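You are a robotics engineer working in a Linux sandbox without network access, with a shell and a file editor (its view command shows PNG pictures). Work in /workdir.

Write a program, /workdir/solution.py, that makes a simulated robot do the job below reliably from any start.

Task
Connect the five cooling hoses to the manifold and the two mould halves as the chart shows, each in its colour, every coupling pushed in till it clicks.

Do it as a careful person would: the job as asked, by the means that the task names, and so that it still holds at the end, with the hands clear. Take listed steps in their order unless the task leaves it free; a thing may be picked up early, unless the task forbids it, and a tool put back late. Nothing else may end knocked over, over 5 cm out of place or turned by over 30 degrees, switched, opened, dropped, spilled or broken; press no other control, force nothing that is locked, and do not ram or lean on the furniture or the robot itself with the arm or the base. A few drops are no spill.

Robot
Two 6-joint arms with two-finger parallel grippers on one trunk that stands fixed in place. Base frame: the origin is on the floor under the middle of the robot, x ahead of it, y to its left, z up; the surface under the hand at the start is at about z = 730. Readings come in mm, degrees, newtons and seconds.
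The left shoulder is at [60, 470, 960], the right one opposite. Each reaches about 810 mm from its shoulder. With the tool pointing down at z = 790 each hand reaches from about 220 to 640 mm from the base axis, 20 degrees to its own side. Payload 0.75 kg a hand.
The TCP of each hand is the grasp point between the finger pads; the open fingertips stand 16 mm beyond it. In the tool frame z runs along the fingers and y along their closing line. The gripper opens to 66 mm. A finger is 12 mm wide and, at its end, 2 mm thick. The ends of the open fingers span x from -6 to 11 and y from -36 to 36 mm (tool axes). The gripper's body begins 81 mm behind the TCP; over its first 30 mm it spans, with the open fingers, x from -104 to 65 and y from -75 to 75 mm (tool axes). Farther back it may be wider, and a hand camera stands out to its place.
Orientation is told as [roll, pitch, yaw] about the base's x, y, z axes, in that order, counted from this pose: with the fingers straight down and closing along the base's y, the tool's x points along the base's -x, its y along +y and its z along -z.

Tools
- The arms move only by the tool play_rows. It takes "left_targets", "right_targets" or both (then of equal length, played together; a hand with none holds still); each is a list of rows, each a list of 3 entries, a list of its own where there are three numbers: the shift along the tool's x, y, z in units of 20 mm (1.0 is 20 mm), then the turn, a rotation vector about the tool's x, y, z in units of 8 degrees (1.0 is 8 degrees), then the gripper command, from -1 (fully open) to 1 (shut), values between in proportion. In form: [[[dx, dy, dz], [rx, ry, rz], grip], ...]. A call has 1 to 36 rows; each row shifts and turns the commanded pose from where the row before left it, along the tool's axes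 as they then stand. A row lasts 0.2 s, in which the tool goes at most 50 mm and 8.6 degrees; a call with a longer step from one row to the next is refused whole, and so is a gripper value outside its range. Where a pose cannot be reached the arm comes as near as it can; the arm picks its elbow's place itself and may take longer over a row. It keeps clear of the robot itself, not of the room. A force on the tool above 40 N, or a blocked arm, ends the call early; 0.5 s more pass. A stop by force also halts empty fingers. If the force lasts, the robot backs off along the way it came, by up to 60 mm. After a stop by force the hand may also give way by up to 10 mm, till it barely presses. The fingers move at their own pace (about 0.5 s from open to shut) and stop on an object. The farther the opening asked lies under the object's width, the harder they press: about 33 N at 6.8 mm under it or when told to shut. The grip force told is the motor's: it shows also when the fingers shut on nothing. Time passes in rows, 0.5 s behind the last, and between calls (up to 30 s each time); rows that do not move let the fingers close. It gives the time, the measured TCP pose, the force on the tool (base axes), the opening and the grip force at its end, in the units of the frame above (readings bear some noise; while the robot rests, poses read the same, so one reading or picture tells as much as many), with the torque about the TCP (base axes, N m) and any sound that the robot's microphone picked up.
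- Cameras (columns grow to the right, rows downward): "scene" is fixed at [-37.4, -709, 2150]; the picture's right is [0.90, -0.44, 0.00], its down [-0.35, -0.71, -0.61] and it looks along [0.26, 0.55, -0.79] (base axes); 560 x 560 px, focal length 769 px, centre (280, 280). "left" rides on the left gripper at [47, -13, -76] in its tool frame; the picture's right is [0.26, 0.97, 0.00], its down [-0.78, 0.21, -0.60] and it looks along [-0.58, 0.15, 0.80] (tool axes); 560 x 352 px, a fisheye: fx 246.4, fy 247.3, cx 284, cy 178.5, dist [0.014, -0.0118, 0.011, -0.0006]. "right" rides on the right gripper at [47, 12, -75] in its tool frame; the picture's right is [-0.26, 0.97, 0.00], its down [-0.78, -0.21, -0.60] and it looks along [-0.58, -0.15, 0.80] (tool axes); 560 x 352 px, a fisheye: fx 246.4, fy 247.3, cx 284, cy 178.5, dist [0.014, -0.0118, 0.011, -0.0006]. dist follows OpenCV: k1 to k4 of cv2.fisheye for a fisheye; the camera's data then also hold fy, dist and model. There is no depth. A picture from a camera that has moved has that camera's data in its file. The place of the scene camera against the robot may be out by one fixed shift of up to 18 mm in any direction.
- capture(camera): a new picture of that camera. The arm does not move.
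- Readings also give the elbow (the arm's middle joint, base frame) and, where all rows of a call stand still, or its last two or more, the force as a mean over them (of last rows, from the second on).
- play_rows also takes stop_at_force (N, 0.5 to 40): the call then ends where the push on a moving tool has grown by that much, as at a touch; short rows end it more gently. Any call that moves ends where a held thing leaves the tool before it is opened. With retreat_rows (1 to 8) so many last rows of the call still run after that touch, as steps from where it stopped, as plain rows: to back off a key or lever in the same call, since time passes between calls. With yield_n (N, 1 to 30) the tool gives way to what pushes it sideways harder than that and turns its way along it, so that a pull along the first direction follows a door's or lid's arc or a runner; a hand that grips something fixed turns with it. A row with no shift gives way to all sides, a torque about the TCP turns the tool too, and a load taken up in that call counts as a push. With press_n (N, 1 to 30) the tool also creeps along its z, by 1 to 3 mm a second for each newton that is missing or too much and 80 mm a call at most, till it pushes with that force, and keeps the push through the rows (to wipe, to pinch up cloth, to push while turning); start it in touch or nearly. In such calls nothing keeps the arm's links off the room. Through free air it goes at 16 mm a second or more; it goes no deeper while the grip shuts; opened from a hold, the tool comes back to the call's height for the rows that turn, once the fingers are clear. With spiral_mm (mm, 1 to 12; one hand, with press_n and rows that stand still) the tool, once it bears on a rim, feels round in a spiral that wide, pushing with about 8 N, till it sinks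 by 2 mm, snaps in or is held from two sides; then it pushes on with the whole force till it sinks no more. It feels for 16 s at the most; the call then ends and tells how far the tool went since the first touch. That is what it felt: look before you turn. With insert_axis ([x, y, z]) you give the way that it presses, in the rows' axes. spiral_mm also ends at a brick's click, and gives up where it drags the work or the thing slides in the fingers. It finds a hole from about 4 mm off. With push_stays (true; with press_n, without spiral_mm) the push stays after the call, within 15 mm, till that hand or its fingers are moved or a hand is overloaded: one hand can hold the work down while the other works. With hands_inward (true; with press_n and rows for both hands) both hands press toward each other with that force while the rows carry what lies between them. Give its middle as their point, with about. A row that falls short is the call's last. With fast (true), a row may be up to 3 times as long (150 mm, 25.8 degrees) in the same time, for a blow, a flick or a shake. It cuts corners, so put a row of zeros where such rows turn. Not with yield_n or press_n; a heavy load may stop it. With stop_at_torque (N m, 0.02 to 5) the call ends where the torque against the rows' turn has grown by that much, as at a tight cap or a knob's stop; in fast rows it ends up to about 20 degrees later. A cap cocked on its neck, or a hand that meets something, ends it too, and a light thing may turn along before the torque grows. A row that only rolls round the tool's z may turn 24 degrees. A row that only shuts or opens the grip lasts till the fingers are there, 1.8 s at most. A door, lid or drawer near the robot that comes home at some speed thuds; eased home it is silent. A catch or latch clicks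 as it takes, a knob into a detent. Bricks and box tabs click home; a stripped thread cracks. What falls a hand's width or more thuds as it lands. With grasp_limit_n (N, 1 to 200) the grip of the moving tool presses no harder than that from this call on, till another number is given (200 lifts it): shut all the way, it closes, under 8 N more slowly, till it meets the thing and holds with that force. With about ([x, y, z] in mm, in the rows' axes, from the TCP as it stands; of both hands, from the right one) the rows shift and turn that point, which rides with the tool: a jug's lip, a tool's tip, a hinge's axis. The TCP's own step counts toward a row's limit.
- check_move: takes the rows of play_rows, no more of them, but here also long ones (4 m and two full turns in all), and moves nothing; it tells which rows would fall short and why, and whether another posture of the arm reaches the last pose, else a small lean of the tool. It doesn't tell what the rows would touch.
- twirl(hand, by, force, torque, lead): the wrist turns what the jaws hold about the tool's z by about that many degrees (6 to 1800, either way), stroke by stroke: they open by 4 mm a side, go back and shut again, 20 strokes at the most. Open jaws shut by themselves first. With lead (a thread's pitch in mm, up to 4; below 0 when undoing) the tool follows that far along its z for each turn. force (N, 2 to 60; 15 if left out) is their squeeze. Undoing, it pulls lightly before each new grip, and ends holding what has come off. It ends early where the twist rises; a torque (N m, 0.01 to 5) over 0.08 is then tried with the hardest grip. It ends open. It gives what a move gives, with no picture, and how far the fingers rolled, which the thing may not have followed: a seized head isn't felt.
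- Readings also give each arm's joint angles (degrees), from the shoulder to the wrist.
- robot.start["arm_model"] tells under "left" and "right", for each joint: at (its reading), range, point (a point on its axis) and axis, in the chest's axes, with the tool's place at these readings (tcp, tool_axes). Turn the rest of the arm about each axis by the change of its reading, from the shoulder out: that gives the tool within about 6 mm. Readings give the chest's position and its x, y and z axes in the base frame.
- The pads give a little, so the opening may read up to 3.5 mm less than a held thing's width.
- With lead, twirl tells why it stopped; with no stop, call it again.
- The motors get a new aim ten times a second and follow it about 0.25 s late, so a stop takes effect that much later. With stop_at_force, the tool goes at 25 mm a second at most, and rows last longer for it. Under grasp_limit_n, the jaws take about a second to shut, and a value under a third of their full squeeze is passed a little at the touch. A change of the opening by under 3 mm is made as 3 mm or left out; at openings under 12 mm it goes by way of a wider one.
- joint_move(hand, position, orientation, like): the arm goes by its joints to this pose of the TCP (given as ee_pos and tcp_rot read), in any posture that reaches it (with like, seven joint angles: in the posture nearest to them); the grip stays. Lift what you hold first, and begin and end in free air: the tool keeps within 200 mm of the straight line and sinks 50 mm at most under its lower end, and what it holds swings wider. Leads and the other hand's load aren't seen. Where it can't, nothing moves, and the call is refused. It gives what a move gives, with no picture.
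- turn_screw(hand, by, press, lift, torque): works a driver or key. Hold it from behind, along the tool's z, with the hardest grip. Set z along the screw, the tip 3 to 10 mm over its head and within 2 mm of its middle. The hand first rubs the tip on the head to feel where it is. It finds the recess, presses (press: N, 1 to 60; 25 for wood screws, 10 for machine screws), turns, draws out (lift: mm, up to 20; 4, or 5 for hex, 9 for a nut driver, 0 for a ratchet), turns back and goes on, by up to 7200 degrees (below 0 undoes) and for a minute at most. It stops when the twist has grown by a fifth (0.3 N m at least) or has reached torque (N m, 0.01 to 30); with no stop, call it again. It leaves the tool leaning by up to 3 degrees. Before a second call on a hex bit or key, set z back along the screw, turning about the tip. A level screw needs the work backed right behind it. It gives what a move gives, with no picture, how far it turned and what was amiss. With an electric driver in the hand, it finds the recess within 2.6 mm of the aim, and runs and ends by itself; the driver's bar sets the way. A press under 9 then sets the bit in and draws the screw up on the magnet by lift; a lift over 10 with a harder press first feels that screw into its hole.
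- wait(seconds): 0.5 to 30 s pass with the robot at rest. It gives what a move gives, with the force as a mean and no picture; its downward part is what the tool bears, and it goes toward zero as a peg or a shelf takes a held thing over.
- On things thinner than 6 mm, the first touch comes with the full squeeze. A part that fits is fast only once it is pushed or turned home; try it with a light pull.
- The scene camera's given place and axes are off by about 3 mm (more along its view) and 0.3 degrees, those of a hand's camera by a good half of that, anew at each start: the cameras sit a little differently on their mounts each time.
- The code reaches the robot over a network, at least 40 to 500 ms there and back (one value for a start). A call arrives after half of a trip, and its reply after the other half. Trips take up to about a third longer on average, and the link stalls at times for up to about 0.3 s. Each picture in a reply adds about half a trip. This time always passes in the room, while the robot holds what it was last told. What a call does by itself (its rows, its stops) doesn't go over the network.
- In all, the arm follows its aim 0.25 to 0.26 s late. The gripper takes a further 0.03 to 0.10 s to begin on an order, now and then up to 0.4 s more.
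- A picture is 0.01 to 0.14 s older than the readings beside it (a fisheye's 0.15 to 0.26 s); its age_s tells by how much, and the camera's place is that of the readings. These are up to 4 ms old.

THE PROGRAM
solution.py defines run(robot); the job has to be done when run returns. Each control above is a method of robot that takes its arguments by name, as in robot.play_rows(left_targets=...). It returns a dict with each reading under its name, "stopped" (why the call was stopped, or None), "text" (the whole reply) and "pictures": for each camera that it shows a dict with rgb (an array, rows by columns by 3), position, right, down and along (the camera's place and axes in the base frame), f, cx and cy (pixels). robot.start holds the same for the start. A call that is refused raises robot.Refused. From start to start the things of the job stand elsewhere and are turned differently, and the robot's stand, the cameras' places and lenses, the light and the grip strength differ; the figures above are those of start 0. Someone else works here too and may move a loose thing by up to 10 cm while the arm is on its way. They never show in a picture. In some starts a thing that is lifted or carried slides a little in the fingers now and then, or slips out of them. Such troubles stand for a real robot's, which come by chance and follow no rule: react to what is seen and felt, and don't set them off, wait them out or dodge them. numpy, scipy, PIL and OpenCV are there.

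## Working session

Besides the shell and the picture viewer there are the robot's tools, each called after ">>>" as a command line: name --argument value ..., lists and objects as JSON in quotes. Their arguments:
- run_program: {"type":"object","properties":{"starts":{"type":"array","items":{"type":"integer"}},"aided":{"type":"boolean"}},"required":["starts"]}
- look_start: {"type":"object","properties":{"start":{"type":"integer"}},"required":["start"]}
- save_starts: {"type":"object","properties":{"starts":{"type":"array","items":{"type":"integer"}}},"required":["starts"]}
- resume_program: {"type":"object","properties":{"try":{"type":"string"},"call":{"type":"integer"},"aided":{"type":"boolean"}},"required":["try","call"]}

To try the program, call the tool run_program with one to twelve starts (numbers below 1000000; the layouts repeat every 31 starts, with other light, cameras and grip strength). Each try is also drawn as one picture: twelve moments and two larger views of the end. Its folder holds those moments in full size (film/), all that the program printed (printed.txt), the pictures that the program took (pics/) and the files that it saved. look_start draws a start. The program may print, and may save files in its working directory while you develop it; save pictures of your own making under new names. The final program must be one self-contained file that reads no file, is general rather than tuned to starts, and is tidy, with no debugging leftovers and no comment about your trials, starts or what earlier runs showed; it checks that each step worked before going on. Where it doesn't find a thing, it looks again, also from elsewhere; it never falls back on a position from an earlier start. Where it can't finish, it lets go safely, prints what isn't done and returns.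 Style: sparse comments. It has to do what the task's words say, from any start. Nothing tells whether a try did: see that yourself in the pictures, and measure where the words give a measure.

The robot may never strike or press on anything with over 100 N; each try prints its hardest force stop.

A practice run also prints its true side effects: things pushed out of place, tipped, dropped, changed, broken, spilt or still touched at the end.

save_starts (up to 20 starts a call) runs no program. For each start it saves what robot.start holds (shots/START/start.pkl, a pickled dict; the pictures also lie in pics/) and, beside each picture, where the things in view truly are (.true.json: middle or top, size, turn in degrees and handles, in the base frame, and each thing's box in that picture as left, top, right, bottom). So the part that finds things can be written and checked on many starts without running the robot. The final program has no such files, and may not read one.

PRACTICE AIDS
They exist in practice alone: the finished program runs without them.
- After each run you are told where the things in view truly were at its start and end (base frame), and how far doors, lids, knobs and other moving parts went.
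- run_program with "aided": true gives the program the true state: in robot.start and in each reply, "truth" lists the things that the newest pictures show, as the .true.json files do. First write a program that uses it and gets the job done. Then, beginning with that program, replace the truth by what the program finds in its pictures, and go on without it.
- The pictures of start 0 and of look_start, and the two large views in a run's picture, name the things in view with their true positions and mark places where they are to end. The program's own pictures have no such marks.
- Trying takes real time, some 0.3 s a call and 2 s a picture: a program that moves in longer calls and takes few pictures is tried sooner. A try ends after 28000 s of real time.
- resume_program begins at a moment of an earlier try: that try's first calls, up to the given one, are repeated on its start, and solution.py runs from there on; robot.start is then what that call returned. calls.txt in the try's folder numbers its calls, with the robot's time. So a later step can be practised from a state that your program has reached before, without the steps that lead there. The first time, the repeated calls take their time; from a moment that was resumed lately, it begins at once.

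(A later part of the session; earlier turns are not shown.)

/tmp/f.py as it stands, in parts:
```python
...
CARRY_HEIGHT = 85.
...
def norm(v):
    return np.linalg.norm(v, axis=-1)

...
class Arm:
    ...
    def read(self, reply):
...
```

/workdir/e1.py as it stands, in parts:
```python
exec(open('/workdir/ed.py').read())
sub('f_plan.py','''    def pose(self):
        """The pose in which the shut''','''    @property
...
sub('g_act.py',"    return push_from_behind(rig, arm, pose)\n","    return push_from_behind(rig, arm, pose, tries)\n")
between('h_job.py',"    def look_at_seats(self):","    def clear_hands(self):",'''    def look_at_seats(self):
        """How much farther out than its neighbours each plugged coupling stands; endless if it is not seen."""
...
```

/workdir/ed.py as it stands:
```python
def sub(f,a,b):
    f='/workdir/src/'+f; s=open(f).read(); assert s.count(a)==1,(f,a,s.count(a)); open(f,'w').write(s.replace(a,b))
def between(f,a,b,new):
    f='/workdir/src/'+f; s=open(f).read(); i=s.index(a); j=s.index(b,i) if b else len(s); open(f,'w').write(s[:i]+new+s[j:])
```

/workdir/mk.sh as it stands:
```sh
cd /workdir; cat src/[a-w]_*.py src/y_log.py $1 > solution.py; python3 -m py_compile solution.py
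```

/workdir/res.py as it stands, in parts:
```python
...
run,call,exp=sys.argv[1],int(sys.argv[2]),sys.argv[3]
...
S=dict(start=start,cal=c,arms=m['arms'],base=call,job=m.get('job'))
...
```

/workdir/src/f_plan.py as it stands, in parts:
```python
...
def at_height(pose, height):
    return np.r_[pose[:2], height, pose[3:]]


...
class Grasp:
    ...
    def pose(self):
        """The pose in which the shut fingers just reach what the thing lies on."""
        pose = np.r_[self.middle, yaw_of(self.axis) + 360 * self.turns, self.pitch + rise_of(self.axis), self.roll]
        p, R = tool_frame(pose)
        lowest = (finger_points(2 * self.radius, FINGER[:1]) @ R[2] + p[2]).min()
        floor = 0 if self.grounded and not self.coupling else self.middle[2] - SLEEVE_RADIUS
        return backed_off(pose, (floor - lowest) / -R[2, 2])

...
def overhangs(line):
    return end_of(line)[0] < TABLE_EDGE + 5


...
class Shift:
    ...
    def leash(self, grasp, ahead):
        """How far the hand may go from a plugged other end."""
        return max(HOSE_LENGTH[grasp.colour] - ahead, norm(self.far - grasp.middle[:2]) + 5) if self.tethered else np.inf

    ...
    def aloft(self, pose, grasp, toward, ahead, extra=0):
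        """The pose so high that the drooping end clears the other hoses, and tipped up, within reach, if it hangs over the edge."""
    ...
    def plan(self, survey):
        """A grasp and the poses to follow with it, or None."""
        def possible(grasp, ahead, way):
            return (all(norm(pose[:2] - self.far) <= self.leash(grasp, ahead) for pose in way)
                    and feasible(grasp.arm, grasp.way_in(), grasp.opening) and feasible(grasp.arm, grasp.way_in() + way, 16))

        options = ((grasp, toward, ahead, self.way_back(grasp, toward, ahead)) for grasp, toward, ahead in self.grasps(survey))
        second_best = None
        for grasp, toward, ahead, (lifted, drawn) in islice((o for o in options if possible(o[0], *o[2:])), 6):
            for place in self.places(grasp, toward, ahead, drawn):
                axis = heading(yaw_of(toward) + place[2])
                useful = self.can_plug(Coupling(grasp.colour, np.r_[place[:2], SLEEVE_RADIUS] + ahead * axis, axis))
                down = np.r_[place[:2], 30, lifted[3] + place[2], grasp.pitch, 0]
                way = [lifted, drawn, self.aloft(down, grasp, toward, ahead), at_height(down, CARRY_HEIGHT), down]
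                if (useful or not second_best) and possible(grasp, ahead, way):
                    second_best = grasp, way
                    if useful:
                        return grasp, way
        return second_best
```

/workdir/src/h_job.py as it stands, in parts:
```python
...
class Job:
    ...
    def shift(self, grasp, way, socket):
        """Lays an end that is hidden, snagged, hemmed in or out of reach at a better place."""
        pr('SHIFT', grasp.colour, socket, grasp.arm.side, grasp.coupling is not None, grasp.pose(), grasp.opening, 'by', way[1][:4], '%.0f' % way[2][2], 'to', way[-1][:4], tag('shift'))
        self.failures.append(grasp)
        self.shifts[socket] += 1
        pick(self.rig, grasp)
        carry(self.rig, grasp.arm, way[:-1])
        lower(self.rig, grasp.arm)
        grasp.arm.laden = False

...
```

```bash
cd /workdir; cat src/a_geo.py src/d_arm.py; cat t4.py res.py src/z_run.py src/z_final.py final.sh
```

```text
"""Connects the five cooling hoses of the cup mould as its chart shows.

Lengths are in mm. Unless told otherwise, places are in the mould's frame: the origin is on the
table under socket A, x runs into the sockets, y to the left along their row and z up.
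"""
from collections import Counter
from contextlib import suppress
from dataclasses import dataclass, replace
from functools import lru_cache
from itertools import combinations, islice, permutations, product

import cv2
import numpy as np
from scipy import ndimage as ndi
from scipy.spatial import cKDTree
from scipy.spatial.transform import Rotation

SIDES = ('left', 'right')
AHEAD, LEFT, UP = np.eye(3)
TOOL_DOWN = np.diag([-1., 1., -1.])
JOINTS = [0, 1, 3, 4, 5, 6]
TABLE_HEIGHT = 730.

CHART = (('blue', 'A', '1'), ('red', 'B', '3'), ('blue', '2', 'C'), ('red', '4', 'F'), ('yellow', 'D', 'E'))
COLOUR_AT = {socket: colour for colour, *sockets in CHART for socket in sockets}
COLOURS = ('red', 'blue', 'yellow')
BRASS = COLOURS.index('yellow')
HOSE_LENGTH = {'red': 420., 'blue': 420., 'yellow': 250.}
HOSE_RADIUS = 4.
SLEEVE_RADIUS = 8.
HALF_COUPLING = 24.
SEATED = 12.
LATCH_DEPTH = 14.

SOCKET_HEIGHT = 46.
RING_RADIUS = 10.
MOUTH = np.array([-1., 0., -.4])
SOCKETS = {name: np.array([0., -along, SOCKET_HEIGHT])
           for name, along in zip('AB1234CDEF', (0, 44, 146, 190, 234, 278, 368, 412, 456, 500))}
SOCKET_PAINT = ['grey'] * 2 + ['blue'] * 2 + ['red'] * 2 + ['grey'] * 4
BLOCKS = (('grey', (1, -87, 0), (106, 43, 86)), ('blue', (1, -212, 0), (60, -113, 86)),
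          ('red', (1, -311, 0), (60, -212, 86)), ('grey', (1, -530, 0), (106, -338, 86)),
          ('grey', (35, -500, 86), (100, -368, 122)))
KEEP_OUT = (((-300, -1000, 0), (300, -685, 55)), ((135, -700, 0), (300, 100, 400)))
ROBOT_STAND = (-500, -1000, 0), (175, 1000, 838)
TABLE_EDGE = -263.
TABLE_TOP = (-255, -660), (0, 165)
LAY_DOWN = (-225, -600), (-60, 110)
TRAVEL_HEIGHT = 175.
CARRY_HEIGHT = 85.

# Poses of the left and the right hand: x, y, z, yaw, pitch, roll.
PARKED = {'left': np.array([-220, 110, 215, 0, 0, 0.]), 'right': np.array([-220, -800, 215, 0, 0, 0.])}
SURVEY_STOPS = np.array([[(-237, -125, 185, -20, 10, 10), (-238, -470, 185, 32, 27, 0)],
                         [(-96, -20, 185, -5, -25, -15), (-236, -378, 185, 0, 27, 5)],
                         [(-60, -105, 185, -10, 0, -18), (-95, -475, 185, -5, -25, 20)],
                         [(-238, -190, 185, -20, 20, 0), (-104, -570, 185, 20, -26, 0)]], float)
CHECK_STOPS = [(side, sockets, np.array([-5, y, 135, 0, 0, 0.]))
               for side, sockets, y in (('left', 'AB1', -60), ('left', '1234', -200), ('right', 'CDEF', -445))]

# Sections of a finger: tool z, half width along x, inner and outer face beyond the half opening.
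FINGER = np.array([(20, 6, 0, 2), (0, 13, 1, 7), (-20, 19, 2, 15), (-35, 24, 3, 21),
                   (-50, 27, 4, 24), (-62, 22, 4, 24), (-77, 21, 4, 24)], float)
FINGER_TIP = FINGER[0, 0]
HELD_POINT = np.array([0., 0., 14.])


# ---------------------------------------------------------------- geometry

def norm(v):
    return np.linalg.norm(v, axis=-1)


def unit(v):
    return v / (norm(v)[..., None] + 1e-12)


def cross(a, b):
    return np.stack([a[..., 1] * b[..., 2] - a[..., 2] * b[..., 1],
                     a[..., 2] * b[..., 0] - a[..., 0] * b[..., 2],
                     a[..., 0] * b[..., 1] - a[..., 1] * b[..., 0]], -1)


def rot(w):
    return cv2.Rodrigues(np.asarray(w, float))[0]


def rotvec(R):
    return Rotation.from_matrix(R).as_rotvec()


def heading(yaw, rise=0.):
    yaw, rise = np.broadcast_arrays(np.radians(yaw), np.radians(rise))
    return np.stack([np.cos(yaw) * np.cos(rise), np.sin(yaw) * np.cos(rise), np.sin(rise)], -1)


def yaw_of(v):
    return np.degrees(np.arctan2(v[..., 1], v[..., 0]))


def rise_of(v):
    return np.degrees(np.arcsin(np.clip(unit(v)[..., 2], -1, 1)))


def wrap(degrees):
    return (degrees + 180) % 360 - 180


def ramp(v, low, high):
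    return np.clip((v - low) / (high - low), 0, 1)


def curve(a, from_a, b, from_b, count):
    """Points of a smooth curve from a to b that leaves each along a given vector."""
    t = np.linspace(0, 1, count)[:, None]
    return (1 - t) ** 2 * (a * (1 + 2 * t) + 3 * t * from_a) + t ** 2 * (b * (3 - 2 * t) + 3 * (1 - t) * from_b)


def box_distance(points, low, high):
    outside = np.maximum(np.subtract(low, points), points - np.asarray(high))
    return norm(np.maximum(outside, 0)) + np.minimum(outside.max(-1), 0)


def block_distance(points):
    return np.min([box_distance(points, low, high) for _, low, high in BLOCKS], 0)


def finger_points(opening, sections=FINGER):
    """Outline points in the tool frame, by finger and section."""
    return np.array([[[(x, side * (opening / 2 + y), z) for x in np.linspace(-half, half, 5) for y in (inner, outer)]
                      for z, half, inner, outer in sections] for side in (-1, 1)])


def tool_frame(pose):
    """The TCP's place and axes for a pose: x, y, z of the held point, then yaw, pitch and roll."""
    yaw, pitch, roll = np.radians(pose[3:])
    R = rot(UP * yaw) @ rot(AHEAD * roll) @ rot(-LEFT * pitch) @ TOOL_DOWN
    return pose[:3] - R @ HELD_POINT, R


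def pose_of(p, R):
    yaw, roll, nod = Rotation.from_matrix(R @ TOOL_DOWN).as_euler('ZXY', degrees=True)
    return np.r_[p + R @ HELD_POINT, yaw, -nod, roll]


def moved(pose, shift):
    return pose + np.r_[shift, 0, 0, 0]


class Chain:
    """Kinematics of one arm in the base frame, from the robot's own description."""

    def __init__(self, model, chest):
        self.at = np.radians(np.array(model['at'])[JOINTS])
        self.limits = np.radians(np.array(model['range'])[JOINTS].T + [[1], [-1]])
        self.points = np.array(model['point'])[JOINTS] + chest
        self.axes = unit(np.array(model['axis'])[JOINTS])
        self.p = np.array(model['tcp']) + chest
        self.R = Rotation.from_matrix(np.array(model['tool_axes']).T).as_matrix()
        self.shoulder, elbow, wrist = self.points[[1, 2, 4]]
        links, forward = np.array([elbow - self.shoulder, wrist - elbow]), cross(self.axes[1], UP)
        lifts = np.arctan2(links[:, 2], links @ forward)
        self.links = norm(links)
        self.wrist = (wrist - self.p) @ self.R
        self.arm_at = np.array([np.radians(yaw_of(forward)) * self.axes[0, 2], -lifts[0], lifts[0] - lifts[1]])
        basis = np.array([self.axes[3], self.axes[4], cross(self.axes[3], self.axes[4])]).T
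        self.basis = Rotation.from_matrix(basis).as_matrix()
        self.wrist_at = np.arctan2(-self.axes[5] @ self.basis[:, 2], self.axes[5] @ self.basis[:, 0])

    def frames(self, q):
        R, t, axes, points = np.eye(3), np.zeros(3), [], []
        for a, c, turn in zip(self.axes, self.points, q - self.at):
            axes.append(R @ a)
            points.append(R @ c + t)
            Ri = rot(a * turn)
            t = t + R @ (c - Ri @ c)
            R = R @ Ri
        return R @ self.p + t, R @ self.R, np.array(axes), np.array(points)

    def fk(self, q):
        return self.frames(q)[:2]

    def _arm_angles(self, d):
        upper, fore = self.links
        reach = np.clip(norm(d), 100, upper + fore - 3)
        lift = np.arctan2(d[2], np.hypot(*d[:2])) + np.arccos((upper ** 2 + reach ** 2 - fore ** 2) / (2 * upper * reach))
        bend = np.arccos((reach ** 2 - upper ** 2 - fore ** 2) / (2 * upper * fore))
        return np.array([np.arctan2(d[1], d[0]) * self.axes[0, 2], -lift, bend])

    def spare_reach(self, p, R):
        return sum(self.links) - norm(p + R @ self.wrist - self.shoulder)

    def ik(self, p, R, like=None):
        """Joints for a pose, or as near as the arm reaches, with the wrist nearest to like."""
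        turns = self._arm_angles(p + R @ self.wrist - self.shoulder) - self.arm_at
        upper = rot(self.axes[0] * turns[0]) @ rot(self.axes[1] * (turns[1] + turns[2]))
        M = self.basis.T @ upper.T @ R @ self.R.T @ self.basis @ rot(LEFT * self.wrist_at)
        wrist = np.array([np.arctan2(M[1, 0], -M[2, 0]), np.arccos(np.clip(M[0, 0], -1, 1)), np.arctan2(M[0, 1], M[0, 2])])
        both = self.at[3:] + [wrist, wrist * [1, -1, 1] + [np.pi, 0, np.pi]] - LEFT * self.wrist_at
        near = np.zeros(3) if like is None else like[3:]
        both = near + (both - near + np.pi) % (2 * np.pi) - np.pi
        return np.r_[self.at[:3] + turns, both[np.abs(both - near)[:, 0].argmin()]]

    def well_within_limits(self, q):
        return np.minimum(q - self.limits[0], self.limits[1] - q).min() > np.radians(4)


# ---------------------------------------------------------------- moving the arms

class Setback(Exception):
    """A step did not work and has to be planned anew."""


class Arm:
    """One arm. Its aim leads the joints by their friction, their sag and any wanted push."""
    FRICTION = np.radians([.22, .52, .28, .06, .04, .08])
    STIFFNESS = np.array([100, 250, 230, 40, 130, 35.])
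    MOST_LEAD = np.radians(6.6)

    def __init__(self, side, calibration, reply):
        self.side, self.calibration, self.chain = side, calibration, calibration.chains[side]
        self.grip, self.laden = -1., False
        self.camera, self.farther = None, 0.
        self.read(reply)
        self.aim, self.sag, self.lean = self.q, np.zeros(6), np.zeros(6)

    def read(self, reply):
        axes = Rotation.from_euler('xyz', reply[self.side + '_tcp_rot'], degrees=True).as_matrix() @ TOOL_DOWN
        self.told = np.array(reply[self.side + '_ee_pos'], float), axes
        coarse = np.radians(np.array(reply[self.side + '_joint angles'])[JOINTS])
        fine = self.chain.ik(*self.told, coarse)
        self.q = fine if np.abs(fine - coarse).max() < .005 else coarse
        self.opening = reply[self.side + '_gripper_width']
        self.force = np.array(reply[self.side + '_contact_force'])

    def pose(self):
        return pose_of(*self.calibration.tool(self.side, self.q))

    def joints(self, pose, like=None):
        """The joint readings at which the tool truly has this pose."""
        p, R = self.calibration.to_base(*tool_frame(pose))
        q = self.chain.ik(p, R, like)
        return q - self.calibration.offsets(self.side, q)

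    def spare_reach(self, pose):
        return self.chain.spare_reach(*self.calibration.to_base(*tool_frame(pose)))

    def path(self, poses, start=None, q=None, pace=18):
        """Joints along straight lines through the poses."""
        q = self.q if q is None else q
        if start is None:
            start = self.pose()
            start[3] = poses[0][3] + wrap(start[3] - poses[0][3])
        path = []
        for a, b in zip([start, *poses], poses):
            for t in np.linspace(0, 1, int(max(norm(b[:3] - a[:3]) / pace, np.abs(b - a)[3:].max() / 5)) + 2)[1:]:
                q = self.joints(a + t * (b - a), q)
                path.append(q)
        return path

    def give(self, force, q):
        """How far the joints yield to a force with which the held point pushes."""
        p, R, axes, points = self.chain.frames(q)
        return cross(axes, p + R @ HELD_POINT - points) @ force / 1000 / self.STIFFNESS

    def hardest_push(self, q):
        """The push toward the sockets beyond which the arm would count as blocked."""
        return self.MOST_LEAD / np.abs(self.give(AHEAD, q)).max()

    def rows(self, path, force):
        rows, last, give = [], self.q, self.give(force, self.q)
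        for q in path:
            goal = np.clip(q, *self.chain.limits)
            going = np.abs(goal - last) > np.radians(.04)
            self.lean = np.where(going, np.sign(goal - last), self.lean)
            last = np.where(going, goal, last)
            rows += self._rows_to(goal + self.sag + self.lean * self.FRICTION + give)
        return rows

    def _rows_to(self, aim):
        (a, A), (b, B) = self.chain.fk(self.aim), self.chain.fk(aim)
        turn = np.degrees(rotvec(A.T @ B))
        if norm(b - a) > 42 or norm(turn) > 8 or np.abs(aim - self.aim).max() > np.radians(12):
            return self._rows_to((self.aim + aim) / 2) + self._rows_to(aim)
        self.aim = aim
        return [[((b - a) @ A / 20).tolist(), (turn / 8).tolist(), self.grip]]

    def still(self, count):
        return [[[0, 0, 0], [0, 0, 0], self.grip]] * count

    def learn_sag(self):
        self.sag = np.clip(self.aim - self.q - self.lean * self.FRICTION, -.15, .15)


class Rig:
    """The robot with both arms and their cameras."""

    def __init__(self, robot):
        self.robot = robot
        chest = np.array(robot.start['chest position'])
        self.calibration = Calibration({side: Chain(robot.start['arm_model'][side], chest) for side in SIDES})
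        self.arms = [Arm(side, self.calibration, robot.start) for side in SIDES]
        self.clicked = False
        self.plugged = set()

    def other(self, arm):
        return self.arms[arm is self.arms[0]]

    def _listen(self, reply):
        self.clicked |= any(sound in str(reply.get('heard')) for sound in ('snap', 'click'))

    def _send(self, rows):
        length = max(map(len, rows.values()))
        rows = {arm.side + '_targets': own + arm.still(length - len(own)) for arm, own in rows.items()}
        for first in range(0, length, 36):
            try:
                reply = self.robot.play_rows(**{name: own[first:first + 36] for name, own in rows.items()})
                stopped = reply['stopped']
            except self.robot.Refused as refusal:
                reply, stopped = self.robot.wait(seconds=.5), str(refusal)
            self._listen(reply)
            for arm in self.arms:
                arm.read(reply)
                if stopped and arm.side + '_targets' in rows:
                    arm.aim = arm.q
            if stopped:
                raise Setback(stopped)

    def play(self, paths, force=np.zeros(3), free=True, rest=1):
        """Plays paths of joints for one arm or both; free says that nothing is being touched."""
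        self._send({arm: arm.rows(path, force) + arm.still(rest) for arm, path in paths.items()})
        for arm in paths if free else ():
            arm.learn_sag()

    def move(self, arm, *poses, pace=18, **how):
        self.play({arm: arm.path(poses, pace=pace)}, **how)

    def swing(self, poses):
        """Takes hands to poses by the joints' shortest way, high over the table."""
        self.play({arm: list(np.linspace(arm.q, arm.joints(pose), 3)[1:]) for arm, pose in poses.items()}, rest=2)

    def settle(self, arm, pose, within=1., tries=3):
        for _ in range(tries):
            if norm(arm.pose()[:3] - pose[:3]) < within:
                return
            self.move(arm, pose)

    def jaws(self, arm, opening):
        arm.grip = float(np.clip(1 - opening / 33, -1, 1))
        self._send({arm: arm.still(1)})

    def look(self, arm):
        reply = self.robot.capture(camera=arm.side)
        self._listen(reply)
        view = View(reply['pictures'][arm.side], arm.told, arm.opening)
        arm.camera = view.mount[0]
        view.sockets = self.calibration.observe(view, arm.side, arm.q, self.plugged)
        return view.mind_blocks()

# offline planning: t4.py run:surveytag ...
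exec(open('t5.py').read().split("if __name__")[0])
def tag(n): return ''
def show(*a): pass
class Done(Exception): pass
def pick(rig,g): raise Done
_L={}
def mkjob(run,tg):
    if run not in _L: _L.clear(); _L[run]=rawlog(run)
    L=_L[run]; idx=[i for i,e in enumerate(L) if e[0]=='capture' and e[3]['tag']=='survey_'+tg][:8]
    class R: start=L[0][2]
    job=Job(R); vars(job.rig.calibration).update(L[min(idx[-1]+1,len(L)-1)][3]['cal'])
    job.plugged|=L[idx[0]][3]['job']['plugged']; job.vain_rounds=L[idx[0]][3]['job']['vain_rounds']
    job.survey=Survey([view_at(L,i) for i in idx]); job.hoses=[h for c in COLOURS for h in job.survey.hoses(c,job.plugged,[])]
    for h in job.hoses:
        if len(h.sockets())<2: pr('  ', h.colour, h.sure, *['%s %.0f m%.2f' % (e.socket or e.centre, yaw_of(e.axis), e.match) for e in h.ends], h.line[-1] if len(h.ends) < 2 else '')
    return job
if __name__=='__main__':
  ims=[]
  for a in sys.argv[1:]:
    print('==',a); job=mkjob(*a.split(':')); t=time.time()
    try: print(job.step(job.survey))
    except Done: pass
    print('time %.1f'%(time.time()-t)); ims.append(cv2.resize(topview(job.survey,job.hoses),None,fx=.6,fy=.6,interpolation=cv2.INTER_AREA))
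  mont(ims,3,'v/a.png',sys.argv[1:])
# usage: res.py run call experiment.py  -> solution.py that restores the rig's state at that call
exec(open('dev.py').read())
import base64,os,zlib
run,call,exp=sys.argv[1],int(sys.argv[2]),sys.argv[3]
L=load(run); st=L[0][2]
base=L[0][3].get('base',0); i=call-base
m=L[i][3]
if 'cal' in m: c=m['cal']
else:
    cal,V=views(run,i+1); c={k:getattr(cal,k) for k in ('x','P','found','seen_at','sightings')}
    for h in SIDES: m['arms'][h].update(camera=[v for v in V if v.side==h][-1].mount[0],grip=-1. if L[i][2][h+'_gripper_width']>60 else 1. if L[i][2][h+'_finger_force']>20 else 1-L[i][2][h+'_gripper_width']/33)
last=[e[2] for e in L[:i+1] if e[0]!='capture'][-1]
start={**{k:v for k,v in last.items() if k not in('pictures','truth')},'arm_model':st['arm_model'],'chest position':st['chest position']}
S=dict(start=start,cal=c,arms=m['arms'],base=call,job=m.get('job'))
open('/tmp/exp.py','w').write('RESUME = pickle.loads(__import__("zlib").decompress(__import__("base64").b64decode(%r)))\n'%base64.b64encode(zlib.compress(pickle.dumps(S)))+open(exp).read())
os.system('sh mk.sh /tmp/exp.py')
def run(robot):
    job = begin(robot); job.ROUNDS = 28
    try:
        job.work(); job.report(); pr('END', sorted(job.plugged), job.doubtful)
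    except Exception: pr(traceback.format_exc())
    finally: save()


def run(robot):
    job = Job(robot)
    job.work()
    job.report()
cd /workdir; cat src/[a-w]_*.py src/z_final.py | grep -vE '^\s*(pr|tag|show)\(' | cat -s > /tmp/f.py
python3 - <<'P'
import re
s=open('/tmp/f.py').read()
s=re.sub(r'\n+(?=(def |class |@|# ----))', '\n\n\n', s)
s=re.sub(r'(\n@[^\n]*)\n+', r'\1\n', s)
s=re.sub(r'(\n# ----[^\n]*)\n+', r'\1\n\n', s)
open('/workdir/solution.py','w').write(s)
P
python3 -m py_compile solution.py; wc solution.py
```

```bash
cd /workdir; python3 - <<'P'
exec(open('/workdir/ed.py').read())
sub('f_plan.py',"""            return (all(norm(pose[:2] - self.far) <= self.leash(grasp, ahead) for pose in way)""","""            return (all(norm(pose[:2] - self.far) <= self.leash(grasp, ahead) for pose in way[1:])""")
P
time python3 t4.py 044_start118:10 044_start118:11 044_start118:13; python3 t30.py 044_start118:10
```

```text
== 044_start118:10
  margins blue [36, 516]
   blue True C 0 m1.00 [-308.7 -242.8   95.1]
  option blue 1 2 -217 snags 0.0 cover 0.0 sequel 0.0 None
SHIFT blue 2 left False [-213.7 -367.2   23.3   -2.5   18.     0. ] 22.0 by [-155.8 -369.7  167.8   -2.5] 85 to [ -60.  -190.    30.   -62.5] 
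time 0.4
== 044_start118:11
  margins blue [36, 516]
   blue True C 0 m1.00 [-311.9 -232.6   95.8]
  option blue 1 2 -217 snags 0.0 cover 0.0 sequel 0.0 None
SHIFT blue 2 left False [-213.4 -366.3   21.8   -2.5   16.     0. ] 22.0 by [-153.6 -368.9  169.5   -2.5] 85 to [ -60.  -190.    30.   -62.5] 
time 0.5
== 044_start118:13
  margins blue [38, 516]
   blue True C 0 m1.00 [-309.6 -485.7  111.1]
  option blue 1 2 -213 snags 0.0 cover 0.0 sequel 0.0 None
SHIFT blue 2 left False [-213.2 -364.7   21.8   -3.8   16.     0. ] 22.0 by [-153.5 -368.6  169.4   -3.8] 85 to [ -60.  -190.    30.   -63.8] 
time 0.5
  margins blue [36, 516]
   blue True C 0 m1.00 [-308.7 -242.8   95.1]
left [-213.9 -367.2   22.   177.5    2.     0. ] [-212.  -367.3   77.   177.5    2.     0. ] [-137.1 -370.6  153.7  177.5   20.     0. ] reach -20 limits [111.   6.  20. 161.  15.  43.] step 13 room 25 182.870914833158 [176, 101]
      [ -60.  -190.    85.   117.5   20.     0. ] reach -20 limits [111.   5.  20. 161.  12. -30.] step 13 room -10 180
      [ -75.  -190.    85.   117.5   30.5    0. ] reach -20 limits [111.   2.  20. 161.   7. -29.] step 13 room 3 182
      [ -90.  -205.    85.   117.5   30.5    0. ] reach -20 limits [111.   2.  20. 161.   7. -27.] step 13 room 16 172
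      [ -75.  -205.    85.   117.5   20.     0. ] reach -20 limits [111.   5.  20. 161.  12. -28.] step 13 room 3 168
right [-213.9 -367.2   22.   177.5    2.     0. ] [-212.  -367.3   77.   177.5    2.     0. ] [-137.1 -370.6  153.7  177.5   20.     0. ] reach -14 limits [112.   7.  20. 156.  17.  50.] step 15 room 25 182.870914833158 [176, 101]
      [ -60.  -190.    85.   117.5   20.     0. ] reach -121 limits [112.  -4.  20. 153.  17.  50.] step 15 room -10 180
      [ -75.  -190.    85.   117.5   20.     0. ] reach -112 limits [112.  -4.  20. 153.  17.  50.] step 15 room 3 182
      [ -90.  -205.    85.   117.5   20.     0. ] reach -91 limits [112.  -4.  20. 153.  17.  50.] step 15 room 16 172
      [ -75.  -205.    85.   117.5   20.     0. ] reach -100 limits [112.  -4.  20. 153.  17.  50.] step 15 room 3 168
left [-213.7 -367.2   23.3   -2.5   18.     0. ] [-230.7 -366.4   75.7   -2.5   18.     0. ] [-155.8 -369.7  167.8   -2.5    0.     0. ] reach 29 limits [102.  23.  44. 149.  37.  95.] step 8 room 20 182.870914833158 [195, 120]
      [ -60.  -190.    85.   -62.5  -21.     0. ] reach 29 limits [102.  18.  44. 149.  31.  95.] step 8 room 18 180
      [ -75.  -190.    85.   -62.5  -21.     0. ] reach 29 limits [102.  20.  44. 149.  33.  95.] step 8 room 20 182
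      [ -90.  -205.    85.   -62.5  -21.     0. ] reach 29 limits [102.  21.  44. 149.  33.  95.] step 8 room 20 172
      [ -75.  -205.    85.   -62.5  -21.     0. ] reach 29 limits [102.  18.  44. 149.  31.  95.] step 8 room 20 168
right [-213.7 -367.2   23.3   -2.5   18.     0. ] [-230.7 -366.4   75.7   -2.5   18.     0. ] [-155.8 -369.7  167.8   -2.5    0.     0. ] reach 29 limits [102.  23.  44. 154.  37.  88.] step 7 room 20 182.870914833158 [195, 120]
      [ -60.  -190.    85.   -62.5    0.     0. ] reach -157 limits [102.  -3.  20. 154.  27.  52.] step 14 room 18 180
      [ -75.  -190.    85.   -62.5    0.     0. ] reach -149 limits [102.  -3.  20. 154.  27.  51.] step 15 room 20 182
      [ -90.  -205.    85.   -62.5    0.     0. ] reach -129 limits [102.  -3.  20. 154.  28.  51.] step 11 room 20 172
      [ -75.  -205.    85.   -62.5    0.     0. ] reach -136 limits [102.  -3.  20. 154.  28.  52.] step 13 room 20 168
left [-194.5 -368.    28.4  178.8  -12.     0. ] [-205.9 -367.8   82.2  178.8  -12.     0. ] [-131.  -369.4  134.3  178.8    0.     0. ] reach 24 limits [107.  18.  41. 158.  39.  46.] step 8 room 12 163.68032672871786 [170, 95]
      [ -75.  -220.    85.   118.8   21.     0. ] reach 24 limits [107.  15.  41. 158.  29. -29.] step 8 room 12 153
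      [ -90.  -220.    85.   103.8   21.     0. ] reach 24 limits [107.  18.  41. 158.  33. -43.] step 8 room 12 158
      [-105.  -220.    85.   103.8   35.     0. ] reach 24 limits [107.   8.  35. 156.  15. -42.] step 8 room 12 163
      [ -75.  -220.    85.   103.8   21.     0. ] reach 24 limits [107.  17.  41. 158.  31. -44.] step 8 room 12 153
right [-194.5 -368.    28.4  178.8  -12.     0. ] [-205.9 -367.8   82.2  178.8  -12.     0. ] [-131.  -369.4  134.3  178.8    0.     0. ] reach 23 limits [107.  18.  41. 162.  39.  51.] step 8 room 12 163.68032672871786 [170, 95]
      [ -75.  -220.    85.   118.8    0.     0. ] reach -124 limits [107.  -3.  20. 162.  30.  51.] step 12 room 12 153
      [ -90.  -220.    85.   103.8    0.     0. ] reach -116 limits [107.  -3.  20. 162.  30.  51.] step 9 room 12 158
      [-105.  -220.    85.   103.8    0.     0. ] reach -108 limits [107.  -3.  20. 162.  30.  51.] step 8 room 12 163
      [ -75.  -220.    85.   103.8    0.     0. ] reach -124 limits [107.  -3.  20. 162.  30.  51.] step 10 room 12 153
real	0m16.039s
user	0m15.853s
sys	0m0.350s
```

View /workdir/v/a.png

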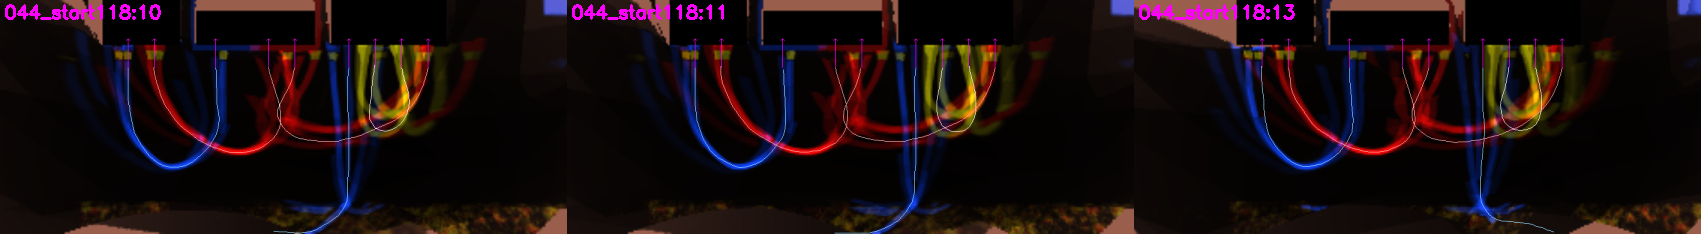

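```bash
cd /workdir; python3 - <<'P'
exec(open('/workdir/ed.py').read())
sub('f_plan.py',"""                way = [lifted, drawn, self.aloft(down, grasp, toward, ahead), at_height(down, CARRY_HEIGHT), down]
""","""                over = [np.r_[(drawn[:2] + down[:2]) / 2, down[2:]], down] if overhangs(self.line) else [down]
                way = [lifted, drawn, *(self.aloft(pose, grasp, toward, ahead) for pose in over), at_height(down, CARRY_HEIGHT), down]
""")
sub('h_job.py',"""'by', way[1][:4], '%.0f' % way[2][2], 'to', way[-1][:4]""","""'by', *way[1:-2], 'to', way[-1][:4]""")
P
python3 t4.py 044_start118:10; cat src/y_log.py; ls; d=$(ls -d */044_start118 044_start118 2>/dev/null); echo $d; sed -n 455,480p $d/calls.txt | cut -c1-150
```

```text
== 044_start118:10
  margins blue [36, 516]
   blue True C 0 m1.00 [-308.7 -242.8   95.1]
  option blue 1 2 -217 snags 0.0 cover 0.0 sequel 0.0 None
SHIFT blue 2 left False [-213.7 -367.2   23.3   -2.5   18.     0. ] 22.0 by [-155.8 -369.7  167.8   -2.5    0.     0. ] [-107.9 -279.9  173.5  -62.5  -10.5    0. ] [ -60.  -190.    85.   -62.5  -21.     0. ] to [ -60.  -190.    30.   -62.5] 
time 0.5
# ---- development only
import pickle, sys, time, traceback, copy
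np.set_printoptions(linewidth=200, suppress=True, precision=1)
LOG = []; OUT = []; STATE = {}; RESUME = None
def pr(*a):
    if not OUT: OUT.append(open('out.txt', 'w'))
    print(STATE.get('n', 0), *a, file=OUT[0], flush=True)
class Spy:
    def __init__(s, robot):
        s.r = robot; s.start = {**RESUME['start'], **robot.start} if RESUME else robot.start; s.Refused = robot.Refused
        STATE['n'] = RESUME['base'] if RESUME else 0
        LOG.append(('start', {}, s.start, dict(base=STATE['n'], cal=RESUME and RESUME['cal'])))
    def __getattr__(s, name):
        def f(**k):
            o = getattr(s.r, name)(**k); STATE['n'] += 1
            job = STATE['job']; rig = job.rig
            if 'truth' in o and name == 'capture': STATE['truth'] = o['truth']
            o2 = dict(o); o2.pop('text', None)
            if name == 'capture':
                o2['pictures'] = {c: {**d, 'rgb': cv2.imencode('.png', d['rgb'])[1]} for c, d in o['pictures'].items()}
            elif o['stopped'] or o.get('heard'): pr('   **', o['stopped'], o.get('heard'))
            STATE['reply'] = o if name != 'capture' else STATE.get('reply')
            LOG.append((name, k if name == 'capture' else {n: len(v) if isinstance(v, list) else v for n, v in k.items()}, o2,
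                        dict(tag=STATE.get('tag'), cal=copy.deepcopy({n: v for n, v in vars(rig.calibration).items() if n != 'chains'}), job=dict(plugged=copy.copy(job.plugged), vain_rounds=job.vain_rounds),
                             arms={a.side: dict(lean=a.lean, aim=a.aim, sag=a.sag, grip=a.grip, laden=a.laden, camera=a.camera, farther=a.farther) for a in rig.arms})))
            if STATE['n'] % 100 == 0: save()
            return o
        return f
def save(): pickle.dump(LOG, open('log.pkl', 'wb'))
def begin(robot):
    job = STATE['job'] = Job(Spy(robot))
    if RESUME:
        vars(job.rig.calibration).update(copy.deepcopy(RESUME['cal'])); vars(job).update(RESUME['job'] or {}); job.rig.plugged = job.plugged
        for a in job.rig.arms: vars(a).update(RESUME['arms'][a.side])
    return job
def truth_near(p):
    cal = STATE['job'].rig.calibration
    T = [((np.array(t['centre']) - cal.x[:3]) @ rot(UP * cal.x[3]), t['tilt'], t['centre']) for t in STATE.get('truth') or [] if t['name'].endswith('coupling')]
    if T:
        t = min(T, key=lambda t: norm(t[0] - p)); return 'TRUE %s tilt %s' % (t[0] - p, t[1])
    return ''
def tag(name):
    STATE['k'] = STATE.get('k', 0) + (name == 'survey'); STATE['tag'] = '%s_%d' % (name, STATE['k'])
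    return 'cpu %.0f' % time.process_time()
def show(job, sv):
    pr('survey', STATE['k'], 'cpu %.0f' % time.process_time())
    for h in job.hoses:
        if len(h.sockets()) < 2: pr('  ', h.colour, h.sure, *['%s %.0f m%.2f' % (e.socket or e.centre, yaw_of(e.axis), e.match) for e in h.ends], h.line[-1] if len(h.ends) < 2 else '')
    out = []
    for c, *ss in CHART:
        for s in ss:
            if s in job.plugged:
                f = SeatedFit(sv.views, seated_in(s)).solve([3, 3, 3], [2, 2]); out.append('%s %s %.2f' % (s, f.centre - SOCKETS[s], f.match))
    if out: pr('   seated', *out)
    g = np.moveaxis(sv.grid[..., :2].max(-1), 0, -1); k = 3
    im = np.clip(g @ np.array([[0, 0, 255], [255, 60, 0], [0, 255, 255]], np.float32), 0, 255).astype(np.uint8)
    im = cv2.resize(im[::-1, ::-1], None, fx=k, fy=k)
    px = lambda p: np.int32((np.array(sv.SHAPE[:2]) - .5 - (p[..., :2] - sv.LOW[:2]) / 3) * k)[..., ::-1]
    for h in job.hoses:
        cv2.polylines(im, [px(h.line)], False, dict(red=(180, 180, 255), blue=(255, 220, 150), yellow=(255, 255, 255))[h.colour], 2 if len(h.sockets()) == 2 else 1)
        for a in h.ends: cv2.arrowedLine(im, tuple(px(a.at(-24))), tuple(px(a.at(24))), (255, 0, 255), 2)
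    cv2.imwrite('top%02d.png' % STATE['k'], im)
__pycache__
dev.py
e1.py
e6.sh
ed.py
ev.sh
final.sh
lay.py
lint.py
m1.py
mk.sh
mkres.py
mont.py
old
pics
pics.py
rebuild.py
res.py
runs
sh.sh
shot.py
shots
solution.py
src
st.py
st10.py
st11.py
st12.py
st13.py
st14.py
st15.py
st16.py
st17.py
st18.py
st19.py
st2.py
st20.py
st21.py
st22.py
st3.py
st4.py
st5.py
st6.py
st7.py
st8.py
st9.py
start0
t1.py
t10.py
t11.py
t12.py
t13.py
t14.py
t15.py
t16.py
t17.py
t18.py
t19.py
t2.py
t22.py
t23.py
t24.py
t25.py
t26.py
t27.py
t28.py
t29.py
t3.py
t30.py
t4.py
t5.py
t6.py
t7.py
t8.py
t9.py
tops.py
v
runs/044_start118
455 727.0 s play_rows
456 728.0 s play_rows
457 729.6 s play_rows
458 731.8 s play_rows
459 734.0 s play_rows
460 736.1 s play_rows
461 738.3 s play_rows
462 740.5 s play_rows
463 741.7 s play_rows
464 742.7 s play_rows
465 745.6 s play_rows
466 749.2 s play_rows
467 749.3 s capture
468 749.5 s capture
469 752.2 s play_rows
470 752.2 s capture
471 752.4 s capture
472 755.5 s play_rows
473 755.5 s capture
474 755.7 s capture
475 758.4 s play_rows
476 758.4 s capture
477 758.6 s capture
478 766.8 s play_rows
479 766.9 s capture
480 767.0 s capture
```

```bash
cd /workdir; sed -i "s/^os.system('sh mk.sh/os.system('sh mk.sh/" res.py; python3 - <<'P'
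s=open('/workdir/res.py').read()
if 'PLUS' not in s:
    s=s.replace("open('/tmp/exp.py','w')","if os.environ.get('PLUS'): S['job']['plugged']=set(S['job']['plugged'])|set(os.environ['PLUS'])\nprint(S['job'],S['arms'])\nopen('/tmp/exp.py','w')")
    open('/workdir/res.py','w').write(s)
P
PLUS=C python3 res.py 044_start118 465 src/z_run.py
```

```text
{'plugged': {'4', '1', 'F', 'E', 'A', 'B', '3', 'C', 'D'}, 'vain_rounds': 1} {'left': {'lean': array([0., 0., 0., 0., 0., 0.]), 'aim': array([ 0.9,  0.8,  1.3, -0.1,  0.5,  0.9]), 'sag': array([0., 0., 0., 0., 0., 0.]), 'grip': -1.0, 'laden': False, 'camera': array([ 47.5, -11.9, -74.9]), 'farther': 0.0}, 'right': {'lean': array([0., 0., 0., 0., 0., 0.]), 'aim': array([0.6, 0.7, 1. , 0.1, 1.9, 0.3]), 'sag': array([0., 0., 0., 0., 0., 0.]), 'grip': -1.0, 'laden': False, 'camera': array([ 47. ,  11.9, -75.4]), 'farther': 0.0}}
```

>>> resume_program --try "044_start118" --call 465 --aided true

```text
start 118: the program ran to its end; ended at 2585 s after 957 calls; force stops 13, the hardest at 61 N; side effects: none; picture: runs/048_start118/film.png
truly, at the start (base frame, mm): blue hose middle [276.0, 198.0, 734.0]; blue hose coupling middle [274.0, 432.0, 738.0], turned -179.0 degrees; blue hose coupling middle [281.0, -36.0, 738.0], turned 1.0 degrees; blue hose middle [322.0, 47.0, 734.0]; blue hose coupling middle [316.0, 281.0, 738.0], turned -178.0 degrees; blue hose coupling middle [330.0, -186.0, 738.0], turned 2.0 degrees; red hose middle [372.0, 189.0, 735.0]; red hose coupling middle [389.0, 423.0, 738.0], turned 176.0 degrees; red hose coupling middle [357.0, -44.0, 738.0], turned -4.0 degrees; red hose middle [423.0, 144.0, 738.0]; red hose coupling middle [479.0, 370.0, 738.0], turned 173.0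 degrees; red hose coupling middle [409.0, -88.0, 738.0], turned 3.0 degrees; yellow hose middle [447.0, 139.0, 737.0]; yellow hose coupling middle [421.0, 286.0, 738.0], turned -166.0 degrees; yellow hose coupling middle [473.0, -8.0, 738.0], turned 7.0 degrees; green riser block middle [320.0, -345.0, 755.0], turned -90.0 degrees
truly, at the end (base frame, mm): blue hose middle [293.0, 40.0, 720.0]; blue hose coupling middle [183.0, 53.0, 547.0], turned -43.0 degrees; blue hose coupling middle [496.0, 6.0, 775.0], turned 89.0 degrees; blue hose middle [379.0, 308.0, 757.0]; blue hose coupling middle [496.0, 372.0, 774.0], turned 80.0 degrees; blue hose coupling middle [495.0, 225.0, 775.0], turned -85.0 degrees; red hose middle [392.0, 221.0, 754.0]; red hose coupling middle [497.0, 328.0, 775.0], turned 91.0 degrees; red hose coupling middle [496.0, 137.0, 775.0], turned -94.0 degrees; red hose middle [394.0, 11.0, 766.0]; red hose coupling middle [497.0, 95.0, 774.0], turned -82.0 degrees; red hose coupling middle [497.0, -126.0, 775.0], turned 87.0 degrees; yellow hose middle [415.0, -62.0, 771.0]; yellow hose coupling middle [497.0, -38.0, 775.0], turned 88.0 degrees; yellow hose coupling middle [497.0, -84.0, 775.0], turned 93.0 degrees; green riser block middle [320.0, -345.0, 755.0], turned -90.0 degrees
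Setback: it is not where it was
Setback: stopped in row 4 (left hand): the force on the tool passed its limit at 40 N (the readings are from after the stop); the commanded pose is now the measured one
Setback: the fingers came down on something
Setback: the fingers came down on something
Setback: the fingers did not shut on it
Setback: stopped in row 28 (left hand): the arm was blocked (hand on the other arm); the commanded pose is now the measured one
Setback: stopped in row 6 (left hand): the force on the tool passed its limit at 45 N (the readings are from after the stop); the commanded pose is now the measured one
Setback: stopped in row 24 (left hand): the force on the tool passed its limit at 41 N (the readings are from after the stop); the commanded pose is now the measured one
Setback: stopped in row 7 (left hand): the force on the tool passed its limit at 40 N (the readings are from after the stop) (hand on the other arm); the commanded pose is now the measured one
Setback: the fingers came down on something
Setback: stopped in row 7 (left hand): the force on the tool passed its limit at 40 N (the readings are from after the stop) (hand on the other arm); the commanded pose is now the measured one
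Setback: stopped in row 6 (right hand): the arm was blocked (hand on the other arm); the commanded pose is now the measured one
Setback: stopped in row 8 (left hand): the force on the tool passed its limit at 40 N (the readings are from after the stop); the commanded pose is now the measured one
Setback: stopped in row 3 (left hand): the force on the tool passed its limit at 56 N (the readings are from after the stop); the commanded pose is now the measured one
Setback: the hose is caught
The red hose clicked into socket B.
Setback: the hose is caught
Setback: the hose is caught
Setback: the hose is caught
Setback: the hose is caught
Setback: the hose is caught
Setback: the hose is caught
Setback: the hose is caught
Not done: no blue hose is seen to be home in socket 2.
```

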